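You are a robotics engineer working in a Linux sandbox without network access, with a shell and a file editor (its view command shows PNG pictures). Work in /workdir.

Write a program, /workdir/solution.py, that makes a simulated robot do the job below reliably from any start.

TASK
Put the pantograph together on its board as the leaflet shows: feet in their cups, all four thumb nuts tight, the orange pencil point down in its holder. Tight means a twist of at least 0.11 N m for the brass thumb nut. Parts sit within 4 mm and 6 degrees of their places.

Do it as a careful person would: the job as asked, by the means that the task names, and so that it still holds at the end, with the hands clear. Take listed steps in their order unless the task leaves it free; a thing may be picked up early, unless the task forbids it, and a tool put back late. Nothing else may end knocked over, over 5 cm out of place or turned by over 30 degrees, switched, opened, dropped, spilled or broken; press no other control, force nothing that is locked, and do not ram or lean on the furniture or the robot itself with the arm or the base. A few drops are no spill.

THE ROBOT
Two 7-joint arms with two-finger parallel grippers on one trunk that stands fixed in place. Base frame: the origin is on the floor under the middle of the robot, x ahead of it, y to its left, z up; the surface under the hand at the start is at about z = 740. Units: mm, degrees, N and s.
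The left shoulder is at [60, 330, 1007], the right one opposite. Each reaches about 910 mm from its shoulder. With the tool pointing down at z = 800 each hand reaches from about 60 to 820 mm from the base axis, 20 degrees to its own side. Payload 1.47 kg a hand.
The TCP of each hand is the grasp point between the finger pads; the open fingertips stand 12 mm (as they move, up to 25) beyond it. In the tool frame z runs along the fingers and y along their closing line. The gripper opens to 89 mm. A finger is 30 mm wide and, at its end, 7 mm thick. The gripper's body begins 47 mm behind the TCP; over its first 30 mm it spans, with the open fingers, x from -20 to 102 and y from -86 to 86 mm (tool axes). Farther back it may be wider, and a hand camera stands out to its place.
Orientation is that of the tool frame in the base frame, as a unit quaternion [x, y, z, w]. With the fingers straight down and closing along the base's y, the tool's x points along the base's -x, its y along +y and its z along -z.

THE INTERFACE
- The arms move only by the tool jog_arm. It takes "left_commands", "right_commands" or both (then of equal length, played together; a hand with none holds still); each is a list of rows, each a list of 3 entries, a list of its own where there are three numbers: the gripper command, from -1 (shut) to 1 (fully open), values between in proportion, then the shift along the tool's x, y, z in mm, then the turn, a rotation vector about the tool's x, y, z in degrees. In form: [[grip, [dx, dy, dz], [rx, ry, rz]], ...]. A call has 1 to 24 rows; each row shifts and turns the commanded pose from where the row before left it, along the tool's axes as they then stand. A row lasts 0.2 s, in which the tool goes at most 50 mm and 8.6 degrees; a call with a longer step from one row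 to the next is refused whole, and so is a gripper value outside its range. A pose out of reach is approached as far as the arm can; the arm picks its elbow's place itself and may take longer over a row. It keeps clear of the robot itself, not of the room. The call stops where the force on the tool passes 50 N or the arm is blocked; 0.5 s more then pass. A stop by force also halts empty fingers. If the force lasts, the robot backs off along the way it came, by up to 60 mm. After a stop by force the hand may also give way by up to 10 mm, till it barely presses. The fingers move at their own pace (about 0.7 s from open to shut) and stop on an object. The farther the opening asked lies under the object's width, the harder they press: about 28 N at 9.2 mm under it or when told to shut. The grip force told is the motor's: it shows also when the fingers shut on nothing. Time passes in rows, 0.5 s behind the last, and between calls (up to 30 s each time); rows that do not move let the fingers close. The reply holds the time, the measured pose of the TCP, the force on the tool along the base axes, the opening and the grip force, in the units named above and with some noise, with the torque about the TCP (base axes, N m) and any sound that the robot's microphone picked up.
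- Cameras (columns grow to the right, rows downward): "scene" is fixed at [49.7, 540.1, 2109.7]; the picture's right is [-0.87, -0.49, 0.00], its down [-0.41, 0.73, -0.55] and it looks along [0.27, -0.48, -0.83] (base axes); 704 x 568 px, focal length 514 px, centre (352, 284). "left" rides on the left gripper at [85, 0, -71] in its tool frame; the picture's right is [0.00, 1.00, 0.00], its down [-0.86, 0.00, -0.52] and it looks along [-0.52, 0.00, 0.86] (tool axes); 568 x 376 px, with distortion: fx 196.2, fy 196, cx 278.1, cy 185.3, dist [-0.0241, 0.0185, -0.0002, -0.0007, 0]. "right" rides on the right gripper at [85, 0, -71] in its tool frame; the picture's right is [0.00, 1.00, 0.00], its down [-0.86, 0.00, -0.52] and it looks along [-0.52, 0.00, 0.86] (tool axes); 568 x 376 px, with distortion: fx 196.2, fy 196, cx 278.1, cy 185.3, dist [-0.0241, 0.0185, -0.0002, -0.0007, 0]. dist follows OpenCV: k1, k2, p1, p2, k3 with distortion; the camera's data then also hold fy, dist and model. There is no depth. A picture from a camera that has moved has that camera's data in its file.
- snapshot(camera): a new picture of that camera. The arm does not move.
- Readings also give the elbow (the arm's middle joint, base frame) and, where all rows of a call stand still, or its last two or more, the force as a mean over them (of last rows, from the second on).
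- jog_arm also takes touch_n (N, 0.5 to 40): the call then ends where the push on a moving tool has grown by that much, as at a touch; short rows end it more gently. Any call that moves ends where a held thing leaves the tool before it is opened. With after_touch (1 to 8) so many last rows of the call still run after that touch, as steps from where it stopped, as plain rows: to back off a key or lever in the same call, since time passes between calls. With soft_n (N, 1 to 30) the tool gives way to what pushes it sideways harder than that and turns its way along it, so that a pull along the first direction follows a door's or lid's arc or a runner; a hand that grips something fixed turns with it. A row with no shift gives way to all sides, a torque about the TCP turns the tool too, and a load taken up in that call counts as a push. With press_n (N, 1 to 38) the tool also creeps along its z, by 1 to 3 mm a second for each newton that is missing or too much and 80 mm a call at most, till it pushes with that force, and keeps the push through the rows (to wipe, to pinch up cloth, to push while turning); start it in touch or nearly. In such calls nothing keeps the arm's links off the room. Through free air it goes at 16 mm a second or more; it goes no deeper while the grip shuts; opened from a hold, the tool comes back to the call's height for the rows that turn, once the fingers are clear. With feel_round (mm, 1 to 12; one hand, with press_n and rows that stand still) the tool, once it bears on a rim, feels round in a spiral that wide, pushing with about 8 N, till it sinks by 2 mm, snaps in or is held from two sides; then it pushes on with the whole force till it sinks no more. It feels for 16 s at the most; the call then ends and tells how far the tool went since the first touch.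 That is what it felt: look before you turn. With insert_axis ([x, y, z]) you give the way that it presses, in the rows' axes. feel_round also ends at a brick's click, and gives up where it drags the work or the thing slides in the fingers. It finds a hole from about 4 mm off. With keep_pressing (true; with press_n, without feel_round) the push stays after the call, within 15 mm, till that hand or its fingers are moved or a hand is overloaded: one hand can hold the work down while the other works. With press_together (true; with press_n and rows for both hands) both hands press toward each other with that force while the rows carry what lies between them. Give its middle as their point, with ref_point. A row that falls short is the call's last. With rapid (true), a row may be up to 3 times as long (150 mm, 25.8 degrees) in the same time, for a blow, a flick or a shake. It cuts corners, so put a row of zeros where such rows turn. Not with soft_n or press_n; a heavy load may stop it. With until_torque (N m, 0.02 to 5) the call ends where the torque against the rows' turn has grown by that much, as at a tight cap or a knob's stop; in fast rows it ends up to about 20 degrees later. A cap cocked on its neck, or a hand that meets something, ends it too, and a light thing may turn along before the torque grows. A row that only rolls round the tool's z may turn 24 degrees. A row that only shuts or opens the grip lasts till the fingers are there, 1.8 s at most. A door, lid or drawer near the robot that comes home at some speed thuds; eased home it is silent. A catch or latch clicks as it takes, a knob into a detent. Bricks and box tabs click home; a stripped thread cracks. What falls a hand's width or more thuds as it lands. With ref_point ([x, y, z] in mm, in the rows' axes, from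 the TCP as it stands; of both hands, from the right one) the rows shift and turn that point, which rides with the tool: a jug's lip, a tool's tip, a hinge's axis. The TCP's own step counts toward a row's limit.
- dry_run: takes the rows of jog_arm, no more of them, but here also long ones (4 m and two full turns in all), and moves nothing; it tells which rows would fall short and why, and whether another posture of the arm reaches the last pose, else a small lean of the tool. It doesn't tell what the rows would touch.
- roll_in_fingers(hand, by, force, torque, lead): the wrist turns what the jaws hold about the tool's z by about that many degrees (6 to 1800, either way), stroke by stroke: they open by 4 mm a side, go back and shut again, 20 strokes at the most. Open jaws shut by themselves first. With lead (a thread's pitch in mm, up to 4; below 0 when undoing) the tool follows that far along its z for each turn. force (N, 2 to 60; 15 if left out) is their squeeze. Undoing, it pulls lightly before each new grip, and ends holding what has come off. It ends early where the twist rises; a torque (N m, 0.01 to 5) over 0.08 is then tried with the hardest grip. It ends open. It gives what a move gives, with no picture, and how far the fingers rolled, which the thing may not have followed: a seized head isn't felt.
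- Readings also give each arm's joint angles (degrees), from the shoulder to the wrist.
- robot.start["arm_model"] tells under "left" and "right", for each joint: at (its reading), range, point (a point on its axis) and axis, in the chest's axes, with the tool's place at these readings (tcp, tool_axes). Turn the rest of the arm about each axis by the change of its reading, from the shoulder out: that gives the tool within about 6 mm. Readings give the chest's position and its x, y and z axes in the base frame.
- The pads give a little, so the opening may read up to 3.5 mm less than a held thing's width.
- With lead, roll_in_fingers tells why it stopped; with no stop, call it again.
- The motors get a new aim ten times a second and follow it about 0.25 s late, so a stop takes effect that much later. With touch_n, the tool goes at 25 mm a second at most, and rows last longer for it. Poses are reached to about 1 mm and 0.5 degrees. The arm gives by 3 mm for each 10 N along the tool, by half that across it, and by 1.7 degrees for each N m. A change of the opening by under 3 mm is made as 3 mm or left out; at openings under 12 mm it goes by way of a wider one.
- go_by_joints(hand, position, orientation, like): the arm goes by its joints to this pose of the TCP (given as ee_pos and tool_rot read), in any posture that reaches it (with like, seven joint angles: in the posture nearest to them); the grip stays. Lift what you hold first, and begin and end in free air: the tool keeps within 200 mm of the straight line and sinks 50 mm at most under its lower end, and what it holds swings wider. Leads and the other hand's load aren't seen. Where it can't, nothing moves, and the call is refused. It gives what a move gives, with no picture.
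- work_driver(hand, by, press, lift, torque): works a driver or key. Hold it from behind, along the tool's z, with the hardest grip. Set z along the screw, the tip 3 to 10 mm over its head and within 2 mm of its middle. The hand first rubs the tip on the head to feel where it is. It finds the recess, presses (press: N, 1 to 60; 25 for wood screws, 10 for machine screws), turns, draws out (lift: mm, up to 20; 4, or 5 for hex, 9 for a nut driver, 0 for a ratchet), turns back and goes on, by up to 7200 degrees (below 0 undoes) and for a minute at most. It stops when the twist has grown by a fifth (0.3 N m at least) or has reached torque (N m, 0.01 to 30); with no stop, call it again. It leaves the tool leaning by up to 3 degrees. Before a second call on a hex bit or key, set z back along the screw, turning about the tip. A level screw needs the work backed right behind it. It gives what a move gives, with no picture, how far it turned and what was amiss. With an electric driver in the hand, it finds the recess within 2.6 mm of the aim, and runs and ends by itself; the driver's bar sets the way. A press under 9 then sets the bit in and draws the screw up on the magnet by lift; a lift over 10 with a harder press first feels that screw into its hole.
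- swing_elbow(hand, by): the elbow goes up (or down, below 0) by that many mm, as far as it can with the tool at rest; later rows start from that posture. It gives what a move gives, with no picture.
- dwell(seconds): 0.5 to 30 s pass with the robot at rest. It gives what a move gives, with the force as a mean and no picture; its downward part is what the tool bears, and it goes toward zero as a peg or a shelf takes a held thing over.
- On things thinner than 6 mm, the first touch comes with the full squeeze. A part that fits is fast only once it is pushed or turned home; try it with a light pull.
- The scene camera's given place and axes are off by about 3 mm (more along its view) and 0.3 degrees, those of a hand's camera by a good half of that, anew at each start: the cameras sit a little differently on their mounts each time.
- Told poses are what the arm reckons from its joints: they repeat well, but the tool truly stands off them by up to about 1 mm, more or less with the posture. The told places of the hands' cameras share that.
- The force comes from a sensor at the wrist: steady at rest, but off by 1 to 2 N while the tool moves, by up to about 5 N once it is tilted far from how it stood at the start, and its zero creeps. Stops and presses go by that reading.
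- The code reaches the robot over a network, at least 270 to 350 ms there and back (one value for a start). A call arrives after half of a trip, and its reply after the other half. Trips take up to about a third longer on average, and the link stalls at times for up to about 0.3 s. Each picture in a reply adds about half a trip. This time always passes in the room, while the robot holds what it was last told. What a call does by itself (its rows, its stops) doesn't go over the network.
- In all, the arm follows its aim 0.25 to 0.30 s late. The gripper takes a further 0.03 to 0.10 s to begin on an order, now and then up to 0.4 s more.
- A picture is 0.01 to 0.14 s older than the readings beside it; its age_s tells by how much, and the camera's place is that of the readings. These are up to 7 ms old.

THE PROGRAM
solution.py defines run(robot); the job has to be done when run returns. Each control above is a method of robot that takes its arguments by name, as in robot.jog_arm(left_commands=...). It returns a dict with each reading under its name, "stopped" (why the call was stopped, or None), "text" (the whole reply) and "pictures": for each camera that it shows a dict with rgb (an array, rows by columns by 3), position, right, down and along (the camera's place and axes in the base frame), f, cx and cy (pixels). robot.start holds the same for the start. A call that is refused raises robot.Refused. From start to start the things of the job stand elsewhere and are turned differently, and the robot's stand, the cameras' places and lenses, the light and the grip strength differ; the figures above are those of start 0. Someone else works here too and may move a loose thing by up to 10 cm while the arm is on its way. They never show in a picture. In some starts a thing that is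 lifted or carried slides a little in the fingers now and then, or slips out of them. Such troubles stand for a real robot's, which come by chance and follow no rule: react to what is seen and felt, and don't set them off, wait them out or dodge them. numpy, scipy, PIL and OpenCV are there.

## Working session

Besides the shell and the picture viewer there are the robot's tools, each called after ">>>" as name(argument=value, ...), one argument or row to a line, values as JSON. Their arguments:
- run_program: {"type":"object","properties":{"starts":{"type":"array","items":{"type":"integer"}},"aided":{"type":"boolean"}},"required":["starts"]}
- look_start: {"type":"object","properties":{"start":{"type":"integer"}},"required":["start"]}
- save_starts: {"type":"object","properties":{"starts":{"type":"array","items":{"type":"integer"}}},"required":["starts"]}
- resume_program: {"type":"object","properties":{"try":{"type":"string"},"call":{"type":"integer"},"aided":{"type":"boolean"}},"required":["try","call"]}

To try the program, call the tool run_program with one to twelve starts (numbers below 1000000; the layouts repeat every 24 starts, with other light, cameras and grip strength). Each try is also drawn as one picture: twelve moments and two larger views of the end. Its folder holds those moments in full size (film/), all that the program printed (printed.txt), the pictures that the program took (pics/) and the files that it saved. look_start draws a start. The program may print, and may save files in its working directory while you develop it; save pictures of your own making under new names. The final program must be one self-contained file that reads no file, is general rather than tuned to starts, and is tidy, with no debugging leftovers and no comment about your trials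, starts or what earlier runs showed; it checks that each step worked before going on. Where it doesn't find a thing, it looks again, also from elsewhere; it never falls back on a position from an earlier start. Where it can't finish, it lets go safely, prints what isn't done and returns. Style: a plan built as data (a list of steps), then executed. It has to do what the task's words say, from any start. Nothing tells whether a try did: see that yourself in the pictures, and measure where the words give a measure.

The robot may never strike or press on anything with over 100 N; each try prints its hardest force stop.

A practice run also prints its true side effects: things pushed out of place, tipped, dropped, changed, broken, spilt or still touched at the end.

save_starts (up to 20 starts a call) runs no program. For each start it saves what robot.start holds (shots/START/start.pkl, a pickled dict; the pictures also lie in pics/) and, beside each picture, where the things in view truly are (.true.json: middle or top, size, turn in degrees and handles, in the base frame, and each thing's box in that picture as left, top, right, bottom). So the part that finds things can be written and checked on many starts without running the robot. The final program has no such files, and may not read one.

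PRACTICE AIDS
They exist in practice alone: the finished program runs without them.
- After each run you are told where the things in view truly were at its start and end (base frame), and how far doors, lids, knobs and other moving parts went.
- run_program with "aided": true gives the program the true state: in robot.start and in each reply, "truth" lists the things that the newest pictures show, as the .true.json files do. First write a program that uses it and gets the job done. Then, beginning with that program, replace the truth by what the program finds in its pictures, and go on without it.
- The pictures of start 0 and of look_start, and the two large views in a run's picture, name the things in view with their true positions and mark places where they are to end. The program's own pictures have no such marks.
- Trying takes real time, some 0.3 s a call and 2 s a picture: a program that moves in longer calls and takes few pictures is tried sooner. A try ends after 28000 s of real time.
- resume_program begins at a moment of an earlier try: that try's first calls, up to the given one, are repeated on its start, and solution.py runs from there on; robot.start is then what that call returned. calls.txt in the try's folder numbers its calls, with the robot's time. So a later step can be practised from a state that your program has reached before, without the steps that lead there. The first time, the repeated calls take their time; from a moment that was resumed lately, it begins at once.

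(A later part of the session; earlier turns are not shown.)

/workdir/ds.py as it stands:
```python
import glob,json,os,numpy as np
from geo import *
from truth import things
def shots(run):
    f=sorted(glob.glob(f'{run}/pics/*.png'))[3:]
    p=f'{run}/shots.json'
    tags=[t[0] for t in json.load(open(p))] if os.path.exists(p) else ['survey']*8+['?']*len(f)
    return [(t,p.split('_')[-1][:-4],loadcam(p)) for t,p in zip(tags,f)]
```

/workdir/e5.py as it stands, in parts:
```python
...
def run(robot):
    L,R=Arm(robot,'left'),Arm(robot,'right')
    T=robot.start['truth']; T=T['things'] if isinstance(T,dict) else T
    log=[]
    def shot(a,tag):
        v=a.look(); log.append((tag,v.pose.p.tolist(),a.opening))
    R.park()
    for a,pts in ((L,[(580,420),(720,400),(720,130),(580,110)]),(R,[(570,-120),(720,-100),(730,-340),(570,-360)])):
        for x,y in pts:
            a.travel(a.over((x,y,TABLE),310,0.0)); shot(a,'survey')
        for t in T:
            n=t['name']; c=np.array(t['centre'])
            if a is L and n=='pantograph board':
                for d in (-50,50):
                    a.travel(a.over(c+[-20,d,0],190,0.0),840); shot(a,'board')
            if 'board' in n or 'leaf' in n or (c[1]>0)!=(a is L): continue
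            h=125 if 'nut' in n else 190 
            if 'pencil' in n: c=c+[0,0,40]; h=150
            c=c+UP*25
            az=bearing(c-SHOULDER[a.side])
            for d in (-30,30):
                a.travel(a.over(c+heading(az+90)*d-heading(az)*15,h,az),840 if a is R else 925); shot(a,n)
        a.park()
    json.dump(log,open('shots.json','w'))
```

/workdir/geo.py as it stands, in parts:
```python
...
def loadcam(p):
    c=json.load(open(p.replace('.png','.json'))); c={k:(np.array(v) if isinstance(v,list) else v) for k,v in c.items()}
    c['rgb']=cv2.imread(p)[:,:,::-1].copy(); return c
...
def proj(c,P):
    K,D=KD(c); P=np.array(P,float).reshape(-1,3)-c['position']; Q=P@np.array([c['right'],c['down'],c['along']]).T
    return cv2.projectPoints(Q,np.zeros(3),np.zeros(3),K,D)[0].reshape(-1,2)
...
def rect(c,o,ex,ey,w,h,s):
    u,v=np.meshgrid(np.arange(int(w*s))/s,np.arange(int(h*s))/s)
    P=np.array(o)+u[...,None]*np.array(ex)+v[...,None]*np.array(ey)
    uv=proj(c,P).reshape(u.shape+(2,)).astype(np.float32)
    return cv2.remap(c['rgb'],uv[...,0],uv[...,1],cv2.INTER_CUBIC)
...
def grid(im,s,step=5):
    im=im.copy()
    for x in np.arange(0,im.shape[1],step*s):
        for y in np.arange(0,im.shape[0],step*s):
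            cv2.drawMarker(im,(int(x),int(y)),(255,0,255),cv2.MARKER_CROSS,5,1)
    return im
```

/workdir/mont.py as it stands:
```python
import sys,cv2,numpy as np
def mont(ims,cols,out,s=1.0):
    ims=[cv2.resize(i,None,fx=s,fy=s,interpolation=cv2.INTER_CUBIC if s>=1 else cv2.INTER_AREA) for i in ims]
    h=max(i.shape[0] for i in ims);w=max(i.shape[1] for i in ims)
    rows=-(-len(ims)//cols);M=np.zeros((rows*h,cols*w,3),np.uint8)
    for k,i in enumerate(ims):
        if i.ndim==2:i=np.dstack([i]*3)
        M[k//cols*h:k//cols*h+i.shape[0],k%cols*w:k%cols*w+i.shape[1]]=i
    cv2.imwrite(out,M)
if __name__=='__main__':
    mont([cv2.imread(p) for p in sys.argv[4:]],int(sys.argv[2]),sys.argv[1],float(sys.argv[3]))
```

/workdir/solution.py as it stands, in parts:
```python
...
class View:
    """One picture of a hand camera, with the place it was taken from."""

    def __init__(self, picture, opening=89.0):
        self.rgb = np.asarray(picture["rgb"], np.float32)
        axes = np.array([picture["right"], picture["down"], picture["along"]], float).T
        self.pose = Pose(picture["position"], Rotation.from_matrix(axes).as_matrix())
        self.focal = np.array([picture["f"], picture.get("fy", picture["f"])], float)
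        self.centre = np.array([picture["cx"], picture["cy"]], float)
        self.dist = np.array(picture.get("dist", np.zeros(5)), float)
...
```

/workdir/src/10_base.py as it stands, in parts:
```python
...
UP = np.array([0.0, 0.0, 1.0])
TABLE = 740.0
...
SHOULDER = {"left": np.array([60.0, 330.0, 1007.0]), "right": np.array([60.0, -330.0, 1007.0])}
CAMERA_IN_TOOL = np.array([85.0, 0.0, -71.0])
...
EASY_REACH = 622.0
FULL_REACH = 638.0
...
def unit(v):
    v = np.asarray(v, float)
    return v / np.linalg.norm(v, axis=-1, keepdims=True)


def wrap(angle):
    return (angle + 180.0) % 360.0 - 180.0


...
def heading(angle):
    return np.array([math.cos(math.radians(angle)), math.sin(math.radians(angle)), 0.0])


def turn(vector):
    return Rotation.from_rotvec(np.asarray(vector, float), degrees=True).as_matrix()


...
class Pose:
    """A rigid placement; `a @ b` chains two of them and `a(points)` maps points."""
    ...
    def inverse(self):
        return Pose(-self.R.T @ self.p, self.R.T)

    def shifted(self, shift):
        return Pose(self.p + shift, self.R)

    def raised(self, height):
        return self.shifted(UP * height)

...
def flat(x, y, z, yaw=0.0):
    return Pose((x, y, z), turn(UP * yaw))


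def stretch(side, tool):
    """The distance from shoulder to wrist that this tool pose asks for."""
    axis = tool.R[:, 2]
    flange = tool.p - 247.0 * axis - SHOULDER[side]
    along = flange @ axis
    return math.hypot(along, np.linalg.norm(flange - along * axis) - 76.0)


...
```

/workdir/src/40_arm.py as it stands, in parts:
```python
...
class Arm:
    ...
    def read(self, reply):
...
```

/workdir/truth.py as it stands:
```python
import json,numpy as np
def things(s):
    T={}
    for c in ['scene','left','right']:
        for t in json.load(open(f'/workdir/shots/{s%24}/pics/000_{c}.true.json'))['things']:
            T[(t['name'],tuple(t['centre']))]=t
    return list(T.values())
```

```bash
cd /workdir
cat > /tmp/g.py <<'EOF'
import glob,sys
sys.path.insert(0,'/workdir')
from geo import *
from mont import mont
f=sorted(glob.glob('/workdir/runs/005_start0/pics/*.png'))[3:]
ims=[]
for p,w,tip in zip(f,[89,50,32,24,20,10,0],[12.3,22.9,24.7,25.1,25.1,25,24]):
    if w in (32,20,0): continue
    c=loadcam(p); c.update(position=np.array([85,0,-71.]),right=np.array([0,1,0.]),down=np.array([-.856,0,-.517]),along=np.array([-.517,0,.856]))
    im=rect(c,[15,-90,-60],[0,1,0],[0,0,1],180,95,4.5)
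    ims.append(grid((255*(im/255.)**0.5).astype(np.uint8),4.5,10)[:,:,::-1].copy())
mont(ims,2,'/workdir/v/a.png')
EOF
python3 /tmp/g.py
```

```text
(no output)
```

View /workdir/v/a.png

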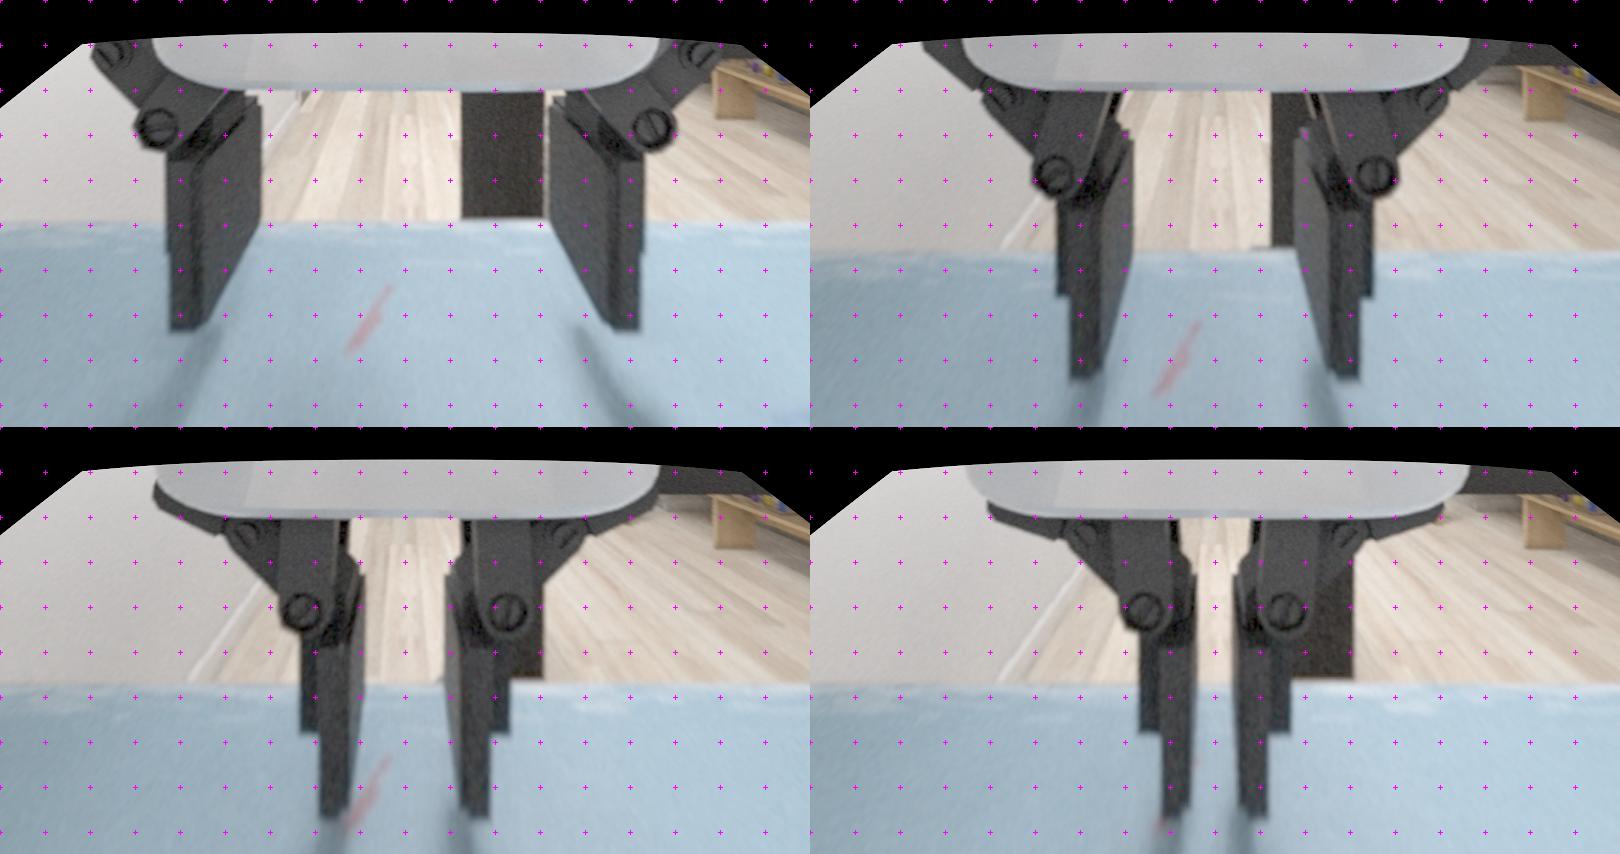

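```bash
cd /workdir; cat > /tmp/c.py <<'EOF'
import sys; sys.path.insert(0,'/workdir')
from ds import *
import os; os.chdir('/workdir')
def patch(c,P):
    uv=proj(c,P); out=[]
    for u,v in uv:
        if 5<u<563 and 5<v<215: out.append(c['rgb'][int(v),int(u)])
    return np.median(out,0) if len(out)>3 else np.array([np.nan]*3)
f=lambda c:'%3.0f %.2f %.2f'%(c[1],c[0]/c[1],c[2]/c[1])
for run in sorted(glob.glob('runs/00[78]_start*'))[::2]:
    s=int(run.split('start')[1]); S=shots(run); T={t['name'].split()[0]:t for t in things(s)}
    for i in (3,4 if '008' in run else 7):
        sv=[x for x in S if x[0]=='survey'][i]; c=sv[2]
        g=np.median(c['rgb'][355:372,220:340].reshape(-1,3),0)
        b=np.array(T['pantograph']['centre']);b[2]=749
        w=patch(c,b+np.random.uniform(-100,100,(60,3))*[1,1,0])
        tb=np.median([p for p in c['rgb'][:200:4,::4].reshape(-1,3).astype(float) if p[2]/w[2]>1.15*p[0]/w[0]],0)
        o=f'{s:2d} {sv[1][0]} body {f(g)} | white {f(w)} | table {f(tb/w*200)}'
        for k in ('red','green','blue','yellow'):
            t=T[k]; a=np.radians(t['yaw']); p=patch(c,np.array(t['centre'])+np.linspace(-40,40,12)[:,None]*[np.cos(a),np.sin(a),0]+[0,0,2])
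            if np.isfinite(p[0]): o+=f' | {k[0]} {np.round(p/w*200).astype(int)}'
        print(o)
EOF
python3 /tmp/c.py
```

```text
 1 l body 136 1.01 1.00 | white 198 1.02 0.99 | table 153 0.77 1.16 | r [172  35  33] | g [ 36 104  43] | b [ 35  92 195] | y [231 198  17]
 1 r body 116 1.05 1.00 | white 209 1.04 0.99 | table 124 0.77 1.16 | b [16 38 91] | y [143 117   6]
 5 l body 141 1.01 1.03 | white 212 1.02 1.01 | table 135 0.78 1.22 | r [190  35  31] | g [ 38 128  47] | b [ 25  82 191] | y [218 186  17]
 5 r body 110 1.00 1.05 | white 184 1.00 1.03 | table 121 0.76 1.17 | b [ 15  54 135] | y [162 134   1]
11 l body 117 0.97 1.02 | white 210 0.98 1.01 | table 118 0.76 1.18 | r [140  27  24] | g [28 92 33] | b [ 29  73 161]
11 r body 143 0.95 1.07 | white 234 0.97 1.07 | table 126 0.76 1.15 | b [ 17  43 100] | y [155 130   9]
19 l body 130 1.00 1.06 | white 227 1.00 1.05 | table 119 0.77 1.17 | r [142  30  28] | g [24 84 25] | b [ 33  81 169]
19 r body 143 0.97 1.06 | white 219 0.98 1.05 | table 140 0.77 1.15 | g [ 34 122  45] | b [ 24  56 130] | y [173 144  11]
27 l body 122 1.02 1.03 | white 189 1.01 1.02 | table 138 0.77 1.17 | r [172  36  33] | g [ 35 115  42] | b [ 48  92 178] | y [219 186  17]
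27 r body 118 0.98 1.06 | white 211 0.99 1.04 | table 130 0.77 1.17 | b [ 36  74 159] | y [150 122   8]
30 l body 128 1.02 0.98 | white 177 1.03 0.97 | table 151 0.77 1.17 | r [213  37  34] | g [ 40 146  50] | b [ 35  85 194] | y [244 208  15]
30 r body 135 1.01 0.98 | white 227 1.02 0.98 | table 120 0.77 1.15 | b [33 45 59] | y [169 141   2]
 7 l body 139 1.04 1.01 | white 186 1.05 1.00 | table 163 0.77 1.16 | r [216  43  40] | g [ 45 153  56] | y [256 218  11]
 7 r body 150 0.97 1.05 | white 248 0.99 1.02 | table 120 0.77 1.16 | b [ 24  66 146] | y [151 125   2]
```

```bash
cd /workdir; python3 - <<'EOF'
s=open('src/10_base.py').read()
i=s.index('def stretch(')
s=s[:i]+'''def posture(side, tool):
    """Shoulder-to-wrist distance and the three wrist angles of a tool pose, with the elbow up."""
    axis = tool.R[:, 2]
    flange = tool.p - 247.0 * axis - SHOULDER[side]
    forearm = unit(flange)
    for _ in range(6):
        offset = unit(forearm - (forearm @ axis) * axis + 1e-6)
        wrist = flange - 76.0 * offset
        span = np.linalg.norm(wrist)
        corner = math.acos(min(1.0, (351.2 ** 2 + span ** 2 - 297.7 ** 2) / (702.4 * span)))
        slope = math.asin(wrist[2] / span) - corner - math.radians(12.75)
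        level = unit(wrist * [1.0, 1.0, 0.0])
        forearm = level * math.cos(slope) + UP * math.sin(slope)
    under = level * math.sin(slope) - UP * math.cos(slope)
    twist = math.degrees(math.atan2(axis @ np.cross(forearm, under), axis @ under))
    bend = math.degrees(math.acos(np.clip(forearm @ axis, -1.0, 1.0)))
    spin = math.degrees(math.atan2(-offset @ tool.R[:, 1], offset @ tool.R[:, 0]))
    return span, twist, bend, spin


def strain(side, tool):
    """0 for an easy tool pose, growing toward the arm's limits, infinite beyond them."""
    span, twist, bend, spin = posture(side, tool)
    if not 260.0 < span < FULL_REACH or abs(twist) > 95.0 or not 15.0 < bend < 150.0 or abs(spin) > 155.0:
        return math.inf
    return (max(0.0, span - 600.0) / 15.0) ** 2 + (max(0.0, 25.0 - bend) / 6.0) ** 2 + (max(0.0, abs(spin) - 110.0) / 30.0) ** 2


def eased(side, tool, limit=EASY_REACH):
    """The pose, drawn in or raised as far as the arm needs to keep clear of its limits."""
    inward = unit((SHOULDER[side] - tool.p) * [1.0, 1.0, 0.0])
    for _ in range(100):
        span, twist, bend, _ = posture(side, tool)
        if span > limit and abs(twist) < 100.0:
            tool = tool.shifted(inward * 4.0)
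        elif bend < 15.0 or abs(twist) >= 100.0:
            tool = tool.raised(5.0)
        else:
            break
    return tool
'''
open('src/10_base.py','w').write(s)
EOF
cat > src/15_shapes.py <<'EOF'


# ---------------------------------------------------------------- shapes

def ring(radius, z, x=0.0, count=32):
    angle = np.arange(count) * 2 * np.pi / count
    return np.stack([x + radius * np.cos(angle), radius * np.sin(angle), np.full(count, float(z))], 1)


def lathe(*profile, x=0.0):
    return np.vstack([ring(radius, z, x) for radius, z in profile])


def box(xs, ys, zs):
    return np.array([[x, y, z] for x in xs for y in ys for z in zs], float)


def slab(half):
    """A bar's body: 20 wide, 6 thick, with rounded corners and bevelled edges."""
    corner = ring(1.0, 0.0)
    middles = np.sign(corner + [1e-6, 1e-6, 0.0]) * [half - 8.5, 1.5, 0.0]
    return np.vstack([middles + corner * r + UP * z for r, z in ((7.7, -3), (8.5, -2.2), (8.5, 2.2), (7.7, 3))])


class Piece:
    """A convex piece of a thing, or a round hole in it, and the tone that sets it off in a picture."""

    def __init__(self, points, tone, hole=False):
        self.points, self.tone, self.hole = np.asarray(points, float), tone, hole


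def stud(x):
    return Piece(lathe((2.9, 3), (2.9, 20.2), (2.2, 21), x=x), "other")


def foot(x):
    return Piece(lathe((6.5, -3), (10, -13), (10, -16), (9, -17), x=x), "black")


def bore(x, radius=3.5, top=3.0):
    return Piece(ring(radius, top, x), "other", hole=True)


def cup(x, y, inner, outer):
    at = np.array([x, y, 0.0])
    return [Piece(lathe((outer, 0), (outer, 3)) + at, "black"),
            Piece(lathe((inner, 3), (inner, 0)) + at, "white", hole=True)]


class Kind:
    """What a thing looks like: pieces to fit it by, and further ones that only take up room."""

    def __init__(self, name, fitted, others=(), half=0.0):
        self.name, self.fitted, self.half = name, list(fitted), half
        self.solids = [piece for piece in self.fitted + list(others) if not piece.hole]
        self.points = np.vstack([piece.points for piece in self.solids])


PIVOT, RED_JOINT, APEX = np.array([[-165.0, -62.0, 0.0], [-90.0, 18.47, 0.0], [-15.0, 98.93, 0.0]])
TRACER, BLUE_JOINT = np.array([[-15.0, -62.0, 0.0], [60.0, 18.47, 0.0]])
BOARD_TOP = TABLE + 9.0

RED = Kind("red bar", [Piece(slab(122), "red"), bore(-110), stud(0), stud(110)], [foot(0), foot(110)], 122)
GREEN = Kind("green bar", [Piece(slab(67), "green"), stud(-55), stud(55)],
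             [foot(55), Piece(lathe((4, -3), (4, -17), x=-55), "other")], 67)
BLUE = Kind("blue bar", [Piece(slab(122), "blue"), bore(-110), bore(0)],
            [Piece(lathe((8, 3), (8, 17), x=110), "black"), Piece(lathe((8, -3), (8, -23), x=110), "black")], 122)
YELLOW = Kind("yellow bar", [Piece(slab(67), "gold"), bore(-55), bore(55)], half=67)
NUT = Kind("thumb nut", [Piece(lathe((11.5, 6), (12, 5.5), (12, -5.5), (11.5, -6)), "gold"),
                         Piece(lathe((7, -6), (7, -10)), "gold"), bore(0, 3.3, 6), bore(0, 3.3, -10)])
PENCIL = Kind("pencil", [Piece(lathe((5, 105), (5, 16)), "orange")], [Piece(lathe((5, 16), (0.5, 0)), "other")])
BOARD = Kind("board", cup(*TRACER[:2], 4.6, 8.2) + cup(*APEX[:2], 10.6, 14.2) + cup(*BLUE_JOINT[:2], 10.6, 14.2)
             + [Piece(lathe((12, 0), (12, 14)) + PIVOT, "black"), Piece(lathe((3, 14), (3, 31), (2, 32)) + PIVOT, "black")],
             [Piece(box((-190, 190), (-125, 125), (-9, 0)), "white")])
TRAY = Kind("side board", [Piece(box((-140, 140), (-90, 90), (-9, 0)), "wood")])


def finger_tip(opening):
    """How far the fingertips stand beyond the TCP at this opening."""
    return float(np.interp(opening, [0, 10, 24, 32, 50, 70, 89], [24.5, 25, 25.1, 24.7, 22.9, 19, 12.3]))


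def finger_boxes(opening):
    """Pad, backing and knuckle of the finger on the tool's +y side, each as its x, y and z spans."""
    y, tip = opening / 2.0, finger_tip(opening)
    return [((-15, 15), (y, y + 7), (tip - 40, tip)),
            ((-10, 10), (y + 7, y + 14), (tip - 40, tip - 10)),
            ((-15, 15), (y, y + 18), (-47, tip - 38))]
EOF
cat > src/20_view.py <<'EOF'


# ---------------------------------------------------------------- pictures

def ramp(value, low, high):
    return np.clip((value - low) / (high - low), 0.0, 1.0).astype(np.float32)


def tone_map(rgb, tone):
    """For each pixel, how much it looks like that material, from 0 to 1."""
    r, g, b = np.moveaxis(cv2.GaussianBlur(rgb, (0, 0), 0.7), -1, 0)
    if tone == "red":
        return ramp((r - g - abs(g - b)) / (r + 15), 0.05, 0.55)
    if tone == "green":
        return ramp((g - np.maximum(r, b)) / (g + 15), 0.05, 0.35)
    if tone == "blue":
        return ramp((b - np.maximum(r, g)) / (b + 15), 0.2, 0.42)
    if tone == "gold":
        return ramp((g - b - 2 * np.maximum(0, g - 1.1 * r) - 2 * np.maximum(0, 0.52 * r - g)) / (g + 12), 0.28, 0.55)
    if tone == "orange":
        return ramp((r - g) / (r + 15), 0.25, 0.45) * ramp((g - b) / (r + 15), 0.04, 0.14)
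    if tone == "wood":
        return ramp((r - b) / (r + 15), 0.08, 0.22)
    brightest = np.maximum(np.maximum(r, g), b)
    around = cv2.blur(cv2.dilate(brightest, np.ones((25, 25), np.uint8)), (25, 25))
    dark = 1.0 - ramp(brightest / (around + 1.0), 0.22, 0.55)
    if tone == "black":
        return dark
    colour = (brightest - np.minimum(np.minimum(r, g), b)) / (brightest + 15)
    return (1.0 - dark) * (1.0 - ramp(colour, 0.1, 0.2))


class View:
    """One picture of a hand camera, with the place it was taken from."""

    def __init__(self, picture, tool, opening, mount=Pose()):
        rgb = np.asarray(picture["rgb"], np.float32)
        grey = np.median(rgb[-18:-3, 230:330].reshape(-1, 3), 0) + 1.0
        self.rgb = rgb * (grey[1] / grey)
        axes = np.array([picture["right"], picture["down"], picture["along"]], float).T
        self.told = Pose(picture["position"], Rotation.from_matrix(axes).as_matrix())
        self.pose = self.told @ mount
        self.focal = np.array([picture["f"], picture.get("fy", picture["f"])], float)
        self.centre = np.array([picture["cx"], picture["cy"]], float)
        self.dist = np.array(picture.get("dist", np.zeros(5)), float)
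        self.tool, self.tones = tool, {}
        self.free = np.zeros(rgb.shape[:2], np.float32)
        self.free[3:-3, 3:-3] = 1.0
        y, tip = opening / 2.0, finger_tip(opening)
        link = np.vstack([box((-15, 15), (y, y + 18), (tip - 42,)), box((-15, 15), (y, y + 58), (-52,))])
        for corners in [box(*spans) for spans in finger_boxes(opening)] + [link]:
            self.cover(tool(corners))
            self.cover(tool(corners * [1, -1, 1]))
        self.cover(tool(box((-20, 20), (-62, 62), (-44, -68))))

    def normalised(self, points, pose=None):
        pose = pose or self.pose
        q = (np.asarray(points, float) - pose.p) @ pose.R
        return q[..., :2] / np.maximum(q[..., 2:], 1.0)

    def project(self, points, pose=None):
        n = self.normalised(points, pose)
        x, y = n[..., 0], n[..., 1]
        k1, k2, p1, p2, k3 = self.dist
        r2 = np.minimum(x * x + y * y, 3.6)
        gain = 1.0 + r2 * (k1 + r2 * (k2 + r2 * k3))
        near = np.clip(n, -2.0, 2.0)
        across = 2 * near[..., 0] * near[..., 1]
        u = x * gain + p1 * across + p2 * (r2 + 2 * near[..., 0] ** 2)
        v = y * gain + p2 * across + p1 * (r2 + 2 * near[..., 1] ** 2)
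        return np.clip(np.stack([u, v], -1) * self.focal + self.centre, -9000.0, 9000.0)

    def sample(self, pixels, image):
        pixels = np.asarray(pixels, np.float32)
        return cv2.remap(image, pixels[..., 0], pixels[..., 1], cv2.INTER_LINEAR)

    def at(self, points, image):
        return self.sample(self.project(points)[None], image)[0]

    def tone(self, name):
        if name not in self.tones:
            self.tones[name] = tone_map(self.rgb, name)
        return self.tones[name]

    def paint(self, image, points, value, margin=0):
        hull = cv2.convexHull(np.round(self.project(points)).astype(np.int32))
        cv2.fillConvexPoly(image, hull, value)
        if margin:
            cv2.polylines(image, [hull], True, value, 2 * margin)

    def cover(self, points, margin=3):
        """Leaves out the part of the picture that these points span."""
        self.paint(self.free, points, 0.0, margin)

    def without(self, kind, pose):
        for piece in kind.solids:
            self.cover(pose(piece.points), 2)
        return self

    def silhouette(self, points):
        """Points all round the outline of a convex piece, and their outward directions in the picture."""
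        order = cv2.convexHull(self.normalised(points).astype(np.float32) * 200, returnPoints=False)[:, 0]
        corners = points[np.append(order, order[0])]
        pixels = self.project(corners)
        way = np.append(0.0, np.cumsum(np.linalg.norm(np.diff(pixels, axis=0), axis=1)))
        count = int(np.clip(way[-1] / 2.0, 16, 300))
        marks = np.arange(count) * way[-1] / count
        found = np.stack([np.interp(marks, way, corners[:, k]) for k in range(3)], 1)
        return found, self.outward(found)

    def outward(self, loop):
        pixels = self.project(loop)
        tangent = unit(np.roll(pixels, -1, 0) - np.roll(pixels, 1, 0) + 1e-9)
        normal = tangent[:, ::-1] * [1.0, -1.0]
        return normal * np.sign(np.sum(normal * (pixels - pixels.mean(0))))

    def outline(self, kind, piece, pose):
        """The visible outline of one piece: points in the base frame and their outward directions."""
        points = pose(piece.points)
        if piece.hole:
            rim = points[:32]
            facing = pose.R[:, 2] * np.sign(piece.points[0, 2]) @ unit(self.pose.p - rim.mean(0))
            if len(points) > 32:
                wall_seen = np.sum((rim - rim.mean(0)) * (self.pose.p - rim), 1) < 0
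                rim = np.where(wall_seen[:, None], points[32:], rim)
            return rim, self.outward(rim), np.full(32, facing > 0.4)
        points, normals = self.silhouette(points)
        pixels = self.project(points)
        seen = np.ones(len(points), bool)
        for other in kind.fitted:
            if other is not piece and not other.hole and other.tone == piece.tone:
                hull = cv2.convexHull(self.project(pose(other.points)).astype(np.float32))
                near = np.all((pixels > hull.min(0) - 2) & (pixels < hull.max(0) + 2), 1)
                for i in np.flatnonzero(near):
                    seen[i] &= cv2.pointPolygonTest(hull, tuple(pixels[i] + normals[i] * 1.5), False) < 0
        return points, normals, seen

    def edges(self, kind, piece, pose, reach):
        """Where the picture shows that outline: points, directions, offsets in pixels and strengths."""
        points, normals, seen = self.outline(kind, piece, pose)
        pixels = self.project(points)
        seen = seen & (self.sample(pixels[None], self.free)[0] > 0.99)
        if seen.sum() < 4:
            return None
        points, normals, pixels = points[seen], normals[seen], pixels[seen]
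        steps = np.arange(-reach - 3.0, reach + 3.01, 0.5)
        lines = pixels[:, None] + steps[None, :, None] * normals[:, None]
        colour = self.sample(lines, self.rgb)
        if piece.tone == "other":
            ground = tone_map(colour, kind.fitted[0].tone)
            usual = ground[:, -4:] > 0.5
            usual = np.median(colour[:, -4:][usual] if usual.any() else colour[:, -1], 0)
            tone = ramp(np.linalg.norm(colour - usual, axis=-1) / (np.linalg.norm(usual) + 15), 0.12, 0.45)
        else:
            tone = self.sample(lines, self.tone(piece.tone))
        fall = (tone[:, 3:-9] - tone[:, 9:-3]) * self.sample(lines, self.free)[:, 9:-3]
        best = np.argmax(fall * (1.0 - 0.3 * (steps[6:-6] / reach) ** 2), 1)
        rows = np.arange(len(best))
        mix = np.array([[1.0, 0.5, 0.2], [-1.0, 0.5, 0.2], [0.0, -1.0, 0.2]], np.float32)
        offset = steps[6:-6][best]
        for _ in range(2):
            across = offset[:, None] + np.arange(-2.5, 2.51, 0.5)
            window = self.sample(pixels[:, None] + across[..., None] * normals[:, None], self.rgb) @ mix
            outside = window[:, -2:].mean(1)
            contrast = window[:, :2].mean(1) - outside
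            share = np.einsum("nsc,nc->ns", window - outside[:, None], contrast) / (np.sum(contrast ** 2, 1)[:, None] + 1.0)
            offset = offset + np.clip(0.5 * np.clip(share[:, 1:-1], 0.0, 1.0).sum(1) - 2.25, -0.8, 0.8)
        return points, normals, offset, np.clip(fall[rows, best], 0.0, 1.0)


def nudged(pose, change):
    return pose @ Pose(change[:3], turn(change[3:6]))


def fit(kind, pose, views, slack, reaches=(6, 4, 2, 1.5), pieces=None, mount=None):
    """Lays a model's outlines on the pictures; gives the pose and the share of them that is borne out.

    `slack` is how far each of the six freedoms may be expected to be off, in the thing's own axes.
    With `mount`, the slack of the camera on its mount, that is fitted too and given as a third result.
    """
    slack = np.concatenate([slack, np.full(6, 1e-4) if mount is None else mount, [0.25]]).astype(float)
    free = np.flatnonzero(slack > 1e-3)
    change, support = np.zeros(13), 0.0
    cameras = [view.pose for view in views]
    for reach in reaches:
        now = nudged(pose, change)
        found = [(k, piece, view.edges(kind, piece, now, reach))
                 for k, view in enumerate(views) for piece in pieces or kind.fitted]
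        found = [(k, now.inverse()(e[0]), e[1], views[k].project(e[0]) + e[1] * e[2][:, None], e[3], piece)
                 for k, piece, e in found if e]
        if not found:
            break
        strength = np.concatenate([item[4] for item in found])
        weight = np.where(strength > 0.25, strength, 0.0)

        def misses(change):
            placed = nudged(pose, change)
            return np.concatenate([
                np.sum((views[k].project(placed(points), nudged(cameras[k], change[6:12])) - goal) * normals, 1)
                + (0.0 if piece.hole or piece.tone == "other" else change[12])
                for k, points, normals, goal, _, piece in found])

        miss = misses(change)
        slope = np.stack([(misses(change + np.eye(13)[i] * 0.02) - miss) / 0.02 for i in free], 1)
        step = np.zeros(len(free))
        for scale in np.geomspace(reach, max(0.5, reach / 4.0), 5):
            trust = weight / (1.0 + ((miss + slope @ step) / scale) ** 2) ** 2
            prior = 1.0 / slack[free] ** 2
            step = -np.linalg.solve(slope.T * trust @ slope + np.diag(prior), slope.T * trust @ miss + prior * change[free])
        change[free] += step
        support = float(np.mean(np.minimum(1.0, 1.5 * weight) * np.exp(-(misses(change) / 1.2) ** 2)))
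        support *= min(1.0, len(weight) / 24.0)
        for view, camera in zip(views, cameras):
            view.pose = nudged(camera, change[6:12])
    if mount is None:
        return nudged(pose, change), support
    return nudged(pose, change), support, nudged(Pose(), change[6:12])
EOF
cat > src/30_find.py <<'EOF'


# ---------------------------------------------------------------- finding things

CELL = 3.0
FIELD = np.stack(np.meshgrid(np.arange(430.0, 1000.0, CELL), np.arange(-640.0, 680.0, CELL)), -1)


def seen_from_above(view, image, z):
    """A picture's values laid out on the level plane at that height, and where they are known."""
    pixels = view.project(np.dstack([FIELD, np.full(FIELD.shape[:2], z)]))
    free = view.sample(pixels, view.free)
    return view.sample(pixels, image) * free, free


def best_rectangles(evidence, length, width, rim, step):
    """For each yaw, the place where a rectangle of that size stands out most; best first."""
    half = int(math.hypot(length, width) / 2 / CELL + rim / CELL) + 1
    offsets = np.stack(np.meshgrid(*[np.arange(-half, half + 1) * CELL] * 2), -1)
    found = []
    for yaw in np.arange(0.0, 180.0, step):
        along, across = abs(offsets @ heading(yaw)[:2]), abs(offsets @ heading(yaw + 90)[:2])
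        inside = (along < length / 2) & (across < width / 2)
        around = (along < length / 2 + rim) & (across < width / 2 + rim) & ~inside
        kernel = (inside / inside.sum() - 0.7 * around / around.sum()).astype(np.float32)
        _, score, _, (col, row) = cv2.minMaxLoc(cv2.filter2D(evidence, -1, kernel, borderType=cv2.BORDER_CONSTANT))
        found.append((score, FIELD[row, col], yaw))
    return sorted(found, key=lambda item: -item[0])


def merged(views, tone, z):
    layers = [seen_from_above(view, view.tone(tone), z) for view in views]
    return sum(layer[0] for layer in layers) / np.maximum(sum(layer[1] for layer in layers), 0.5)


def likeness(views, points, tone):
    """How much the pictures show that tone at these points, where they show them."""
    free = np.array([view.at(points, view.free) for view in views])
    values = np.array([view.at(points, view.tone(tone)) for view in views])
    return float((free * values).sum() / (free.sum() + 0.2 * len(points)))


def find_board(views):
    white = merged(views, "white", BOARD_TOP)
    _, (x, y), yaw = best_rectangles(white, 380.0, 250.0, 12.0, 2.0)[0]
    tries = []
    for way in (yaw, yaw + 180.0):
        pose, _ = fit(BOARD, flat(x, y, BOARD_TOP, way), views, (9, 9, 0, 0, 0, 3), (8, 4, 2), BOARD.solids[-1:])
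        tries.append(fit(BOARD, pose, views, (3, 3, 0, 0, 0, 1), (4, 2, 1.5)))
    pose, support = max(tries, key=lambda item: item[1])
    return pose if support > 0.3 else None


def find_tray(views, near):
    """The wooden side board nearest to a point."""
    table = cv2.dilate((merged(views, "blue table", TABLE) > 0.5).astype(np.uint8), np.ones((3, 3), np.uint8))
    return table


def on_ray(view, point, z):
    return view.pose.p + (point - view.pose.p) * (z - view.pose.p[2]) / (point[2] - view.pose.p[2])


def dark_parts_shown(kind, pose, views):
    """How dark the pictures are where a bar's feet or pencil holder would show beside its body."""
    total = count = 0.0
    for view in views:
        region = np.zeros_like(view.free)
        for piece in kind.solids:
            if piece.tone == "black":
                view.paint(region, pose(piece.points), 1.0)
        view.paint(region, pose(kind.fitted[0].points), 0.0, 1)
        region *= view.free
        total, count = total + (region * view.tone("black")).sum(), count + region.sum()
    return total / (count + 10.0)


def fit_bar(kind, guesses, views):
    """The best of several guesses at a bar's pose, refined."""
    tries = []
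    for guess in guesses:
        pose, support = fit(kind, guess, views, (8, 6, 6, 4, 5, 4), (6, 4, 3, 2, 1.5))
        tries.append((support + 0.5 * dark_parts_shown(kind, pose, views), support, pose))
    _, support, pose = max(tries, key=lambda item: item[0])
    return pose, support


def find_bar(kind, views):
    tone = kind.fitted[0].tone
    line = np.linspace(-kind.half + 6, kind.half - 6, 24)[:, None] * [1.0, 0.0, 0.0]
    sightings = []
    for view in views:
        evidence, _ = seen_from_above(view, view.tone(tone), 765.0)
        if evidence.sum() > 40.0:
            _, (x, y), yaw = best_rectangles(evidence, 2.0 * kind.half, 18.0, 12.0, 3.0)[0]
            for z in np.arange(TABLE + 4.0, TABLE + 44.0, 4.0):
                pose = Pose(on_ray(view, np.array([x, y, 765.0]), z), turn(UP * yaw))
                sightings.append((likeness(views, pose(line), tone), pose))
    if not sightings:
        return None
    pose = max(sightings, key=lambda item: item[0])[1]
    rolls = (0.0, 90.0, -90.0, 180.0) if kind is not YELLOW else (0.0,)
    guesses = [pose @ Pose(R=turn(UP * way) @ turn([roll, 0, 0])) for way in (0.0, 180.0) for roll in rolls]
    pose, support = fit_bar(kind, guesses, views)
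    return pose if support > 0.3 else None
EOF
cat > dev.py <<'EOF'
import glob,json,os,sys,time
exec(''.join(open(f).read() for f in sorted(glob.glob('/workdir/src/[0-4]*.py'))))
import geo
from truth import things
from mont import mont
NOM=Pose(CAMERA_IN_TOOL,np.array([[0,1,0],[-.8558,0,-.5173],[-.5173,0,.8558]]).T)
def loadview(p,opening=89):
    c=geo.loadcam(p); cam=Pose(c['position'],Rotation.from_matrix(np.array([c['right'],c['down'],c['along']]).T).as_matrix())
    v=View(c,cam@NOM.inverse(),opening); v.name=p; v.side='left' if 'left' in p else 'right'; return v
def dataset(run):
    f=sorted(glob.glob(f'{run}/pics/*.png'))[3:]; p=f'{run}/shots.json'
    if os.path.exists(p): tags=[t[0] for t in json.load(open(p))]
    else: tags=['survey' if geo.loadcam(q)['position'][2]>1030 else '?' for q in f]
    out=[]
    for t,q in zip(tags,f): v=loadview(q); v.tag=t; out.append(v)
    return out
def draw(v,items,s=3,crop=None,edges=True):
    im=cv2.resize(np.clip(v.rgb*(0.6+0.4*v.free[...,None]),0,255).astype(np.uint8)[:,:,::-1],None,fx=s,fy=s,interpolation=cv2.INTER_CUBIC)
    for kind,pose in items:
        for pc in kind.fitted:
            P,N,seen=v.outline(kind,pc,pose)
            for q in v.project(P[seen]): cv2.circle(im,tuple(np.round((q+.5)*s-.5).astype(int).tolist()),0,(255,0,255),-1)
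            e=v.edges(kind,pc,pose,2) if edges else None
            if e:
                for q,w in zip(v.project(e[0])+e[1]*e[2][:,None],e[3]):
                    if w>.25: cv2.circle(im,tuple(np.round((q+.5)*s-.5).astype(int).tolist()),0,(255,255,0),-1)
    if crop is not None:
        c=v.project(crop[0]); r=crop[1]; im=cv2.getRectSubPix(im,(2*r*s,2*r*s),tuple(map(float,c*s)))
    return im
np.set_printoptions(precision=2,suppress=True,linewidth=200)
RUNS=sorted(glob.glob('/workdir/runs/00[78]_start*'))
EOF
cat > /tmp/t1.py <<'EOF'
from dev import *
for run in RUNS:
    s=int(run.split('start')[1]); V=dataset(run); S=[v for v in V if v.tag=='survey']; T={t['name'].split()[0]:t for t in things(s)}
    t0=time.time(); b=find_board(S); o=f'{s:2d} board {(b.p-T["pantograph"]["centre"])[:2]} {wrap(b.yaw-T["pantograph"]["yaw"]):.1f}'
    for k in (RED,GREEN,BLUE,YELLOW):
        t=T[k.name.split()[0]]; p=find_bar(k,S)
        if p is None: o+=' NONE'; continue
        c=p([0,0,{RED:2,GREEN:2,BLUE:-3,YELLOW:0}[k]])
        o+=f' |{k.name[0]} {np.round(c-t["centre"]).astype(int)} {wrap(p.yaw-t["yaw"]):.0f} {p.tilt:.0f}/{t["tilt"]}'
    print(o,f'{time.time()-t0:.1f}s')
EOF
PYTHONPATH=. python3 /tmp/t1.py
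```

```text
Traceback (most recent call last):
  File "/tmp/t1.py", line 1, in <module>
    from dev import *
  File "/workdir/dev.py", line 2, in <module>
    exec(''.join(open(f).read() for f in sorted(glob.glob('/workdir/src/[0-4]*.py'))))
    ~~~~^^^^^^^^^^^^^^^^^^^^^^^^^^^^^^^^^^^^^^^^^^^^^^^^^^^^^^^^^^^^^^^^^^^^^^^^^^^^^^
  File "<string>", line 4, in <module>
ModuleNotFoundError: No module named 'cv2'
```

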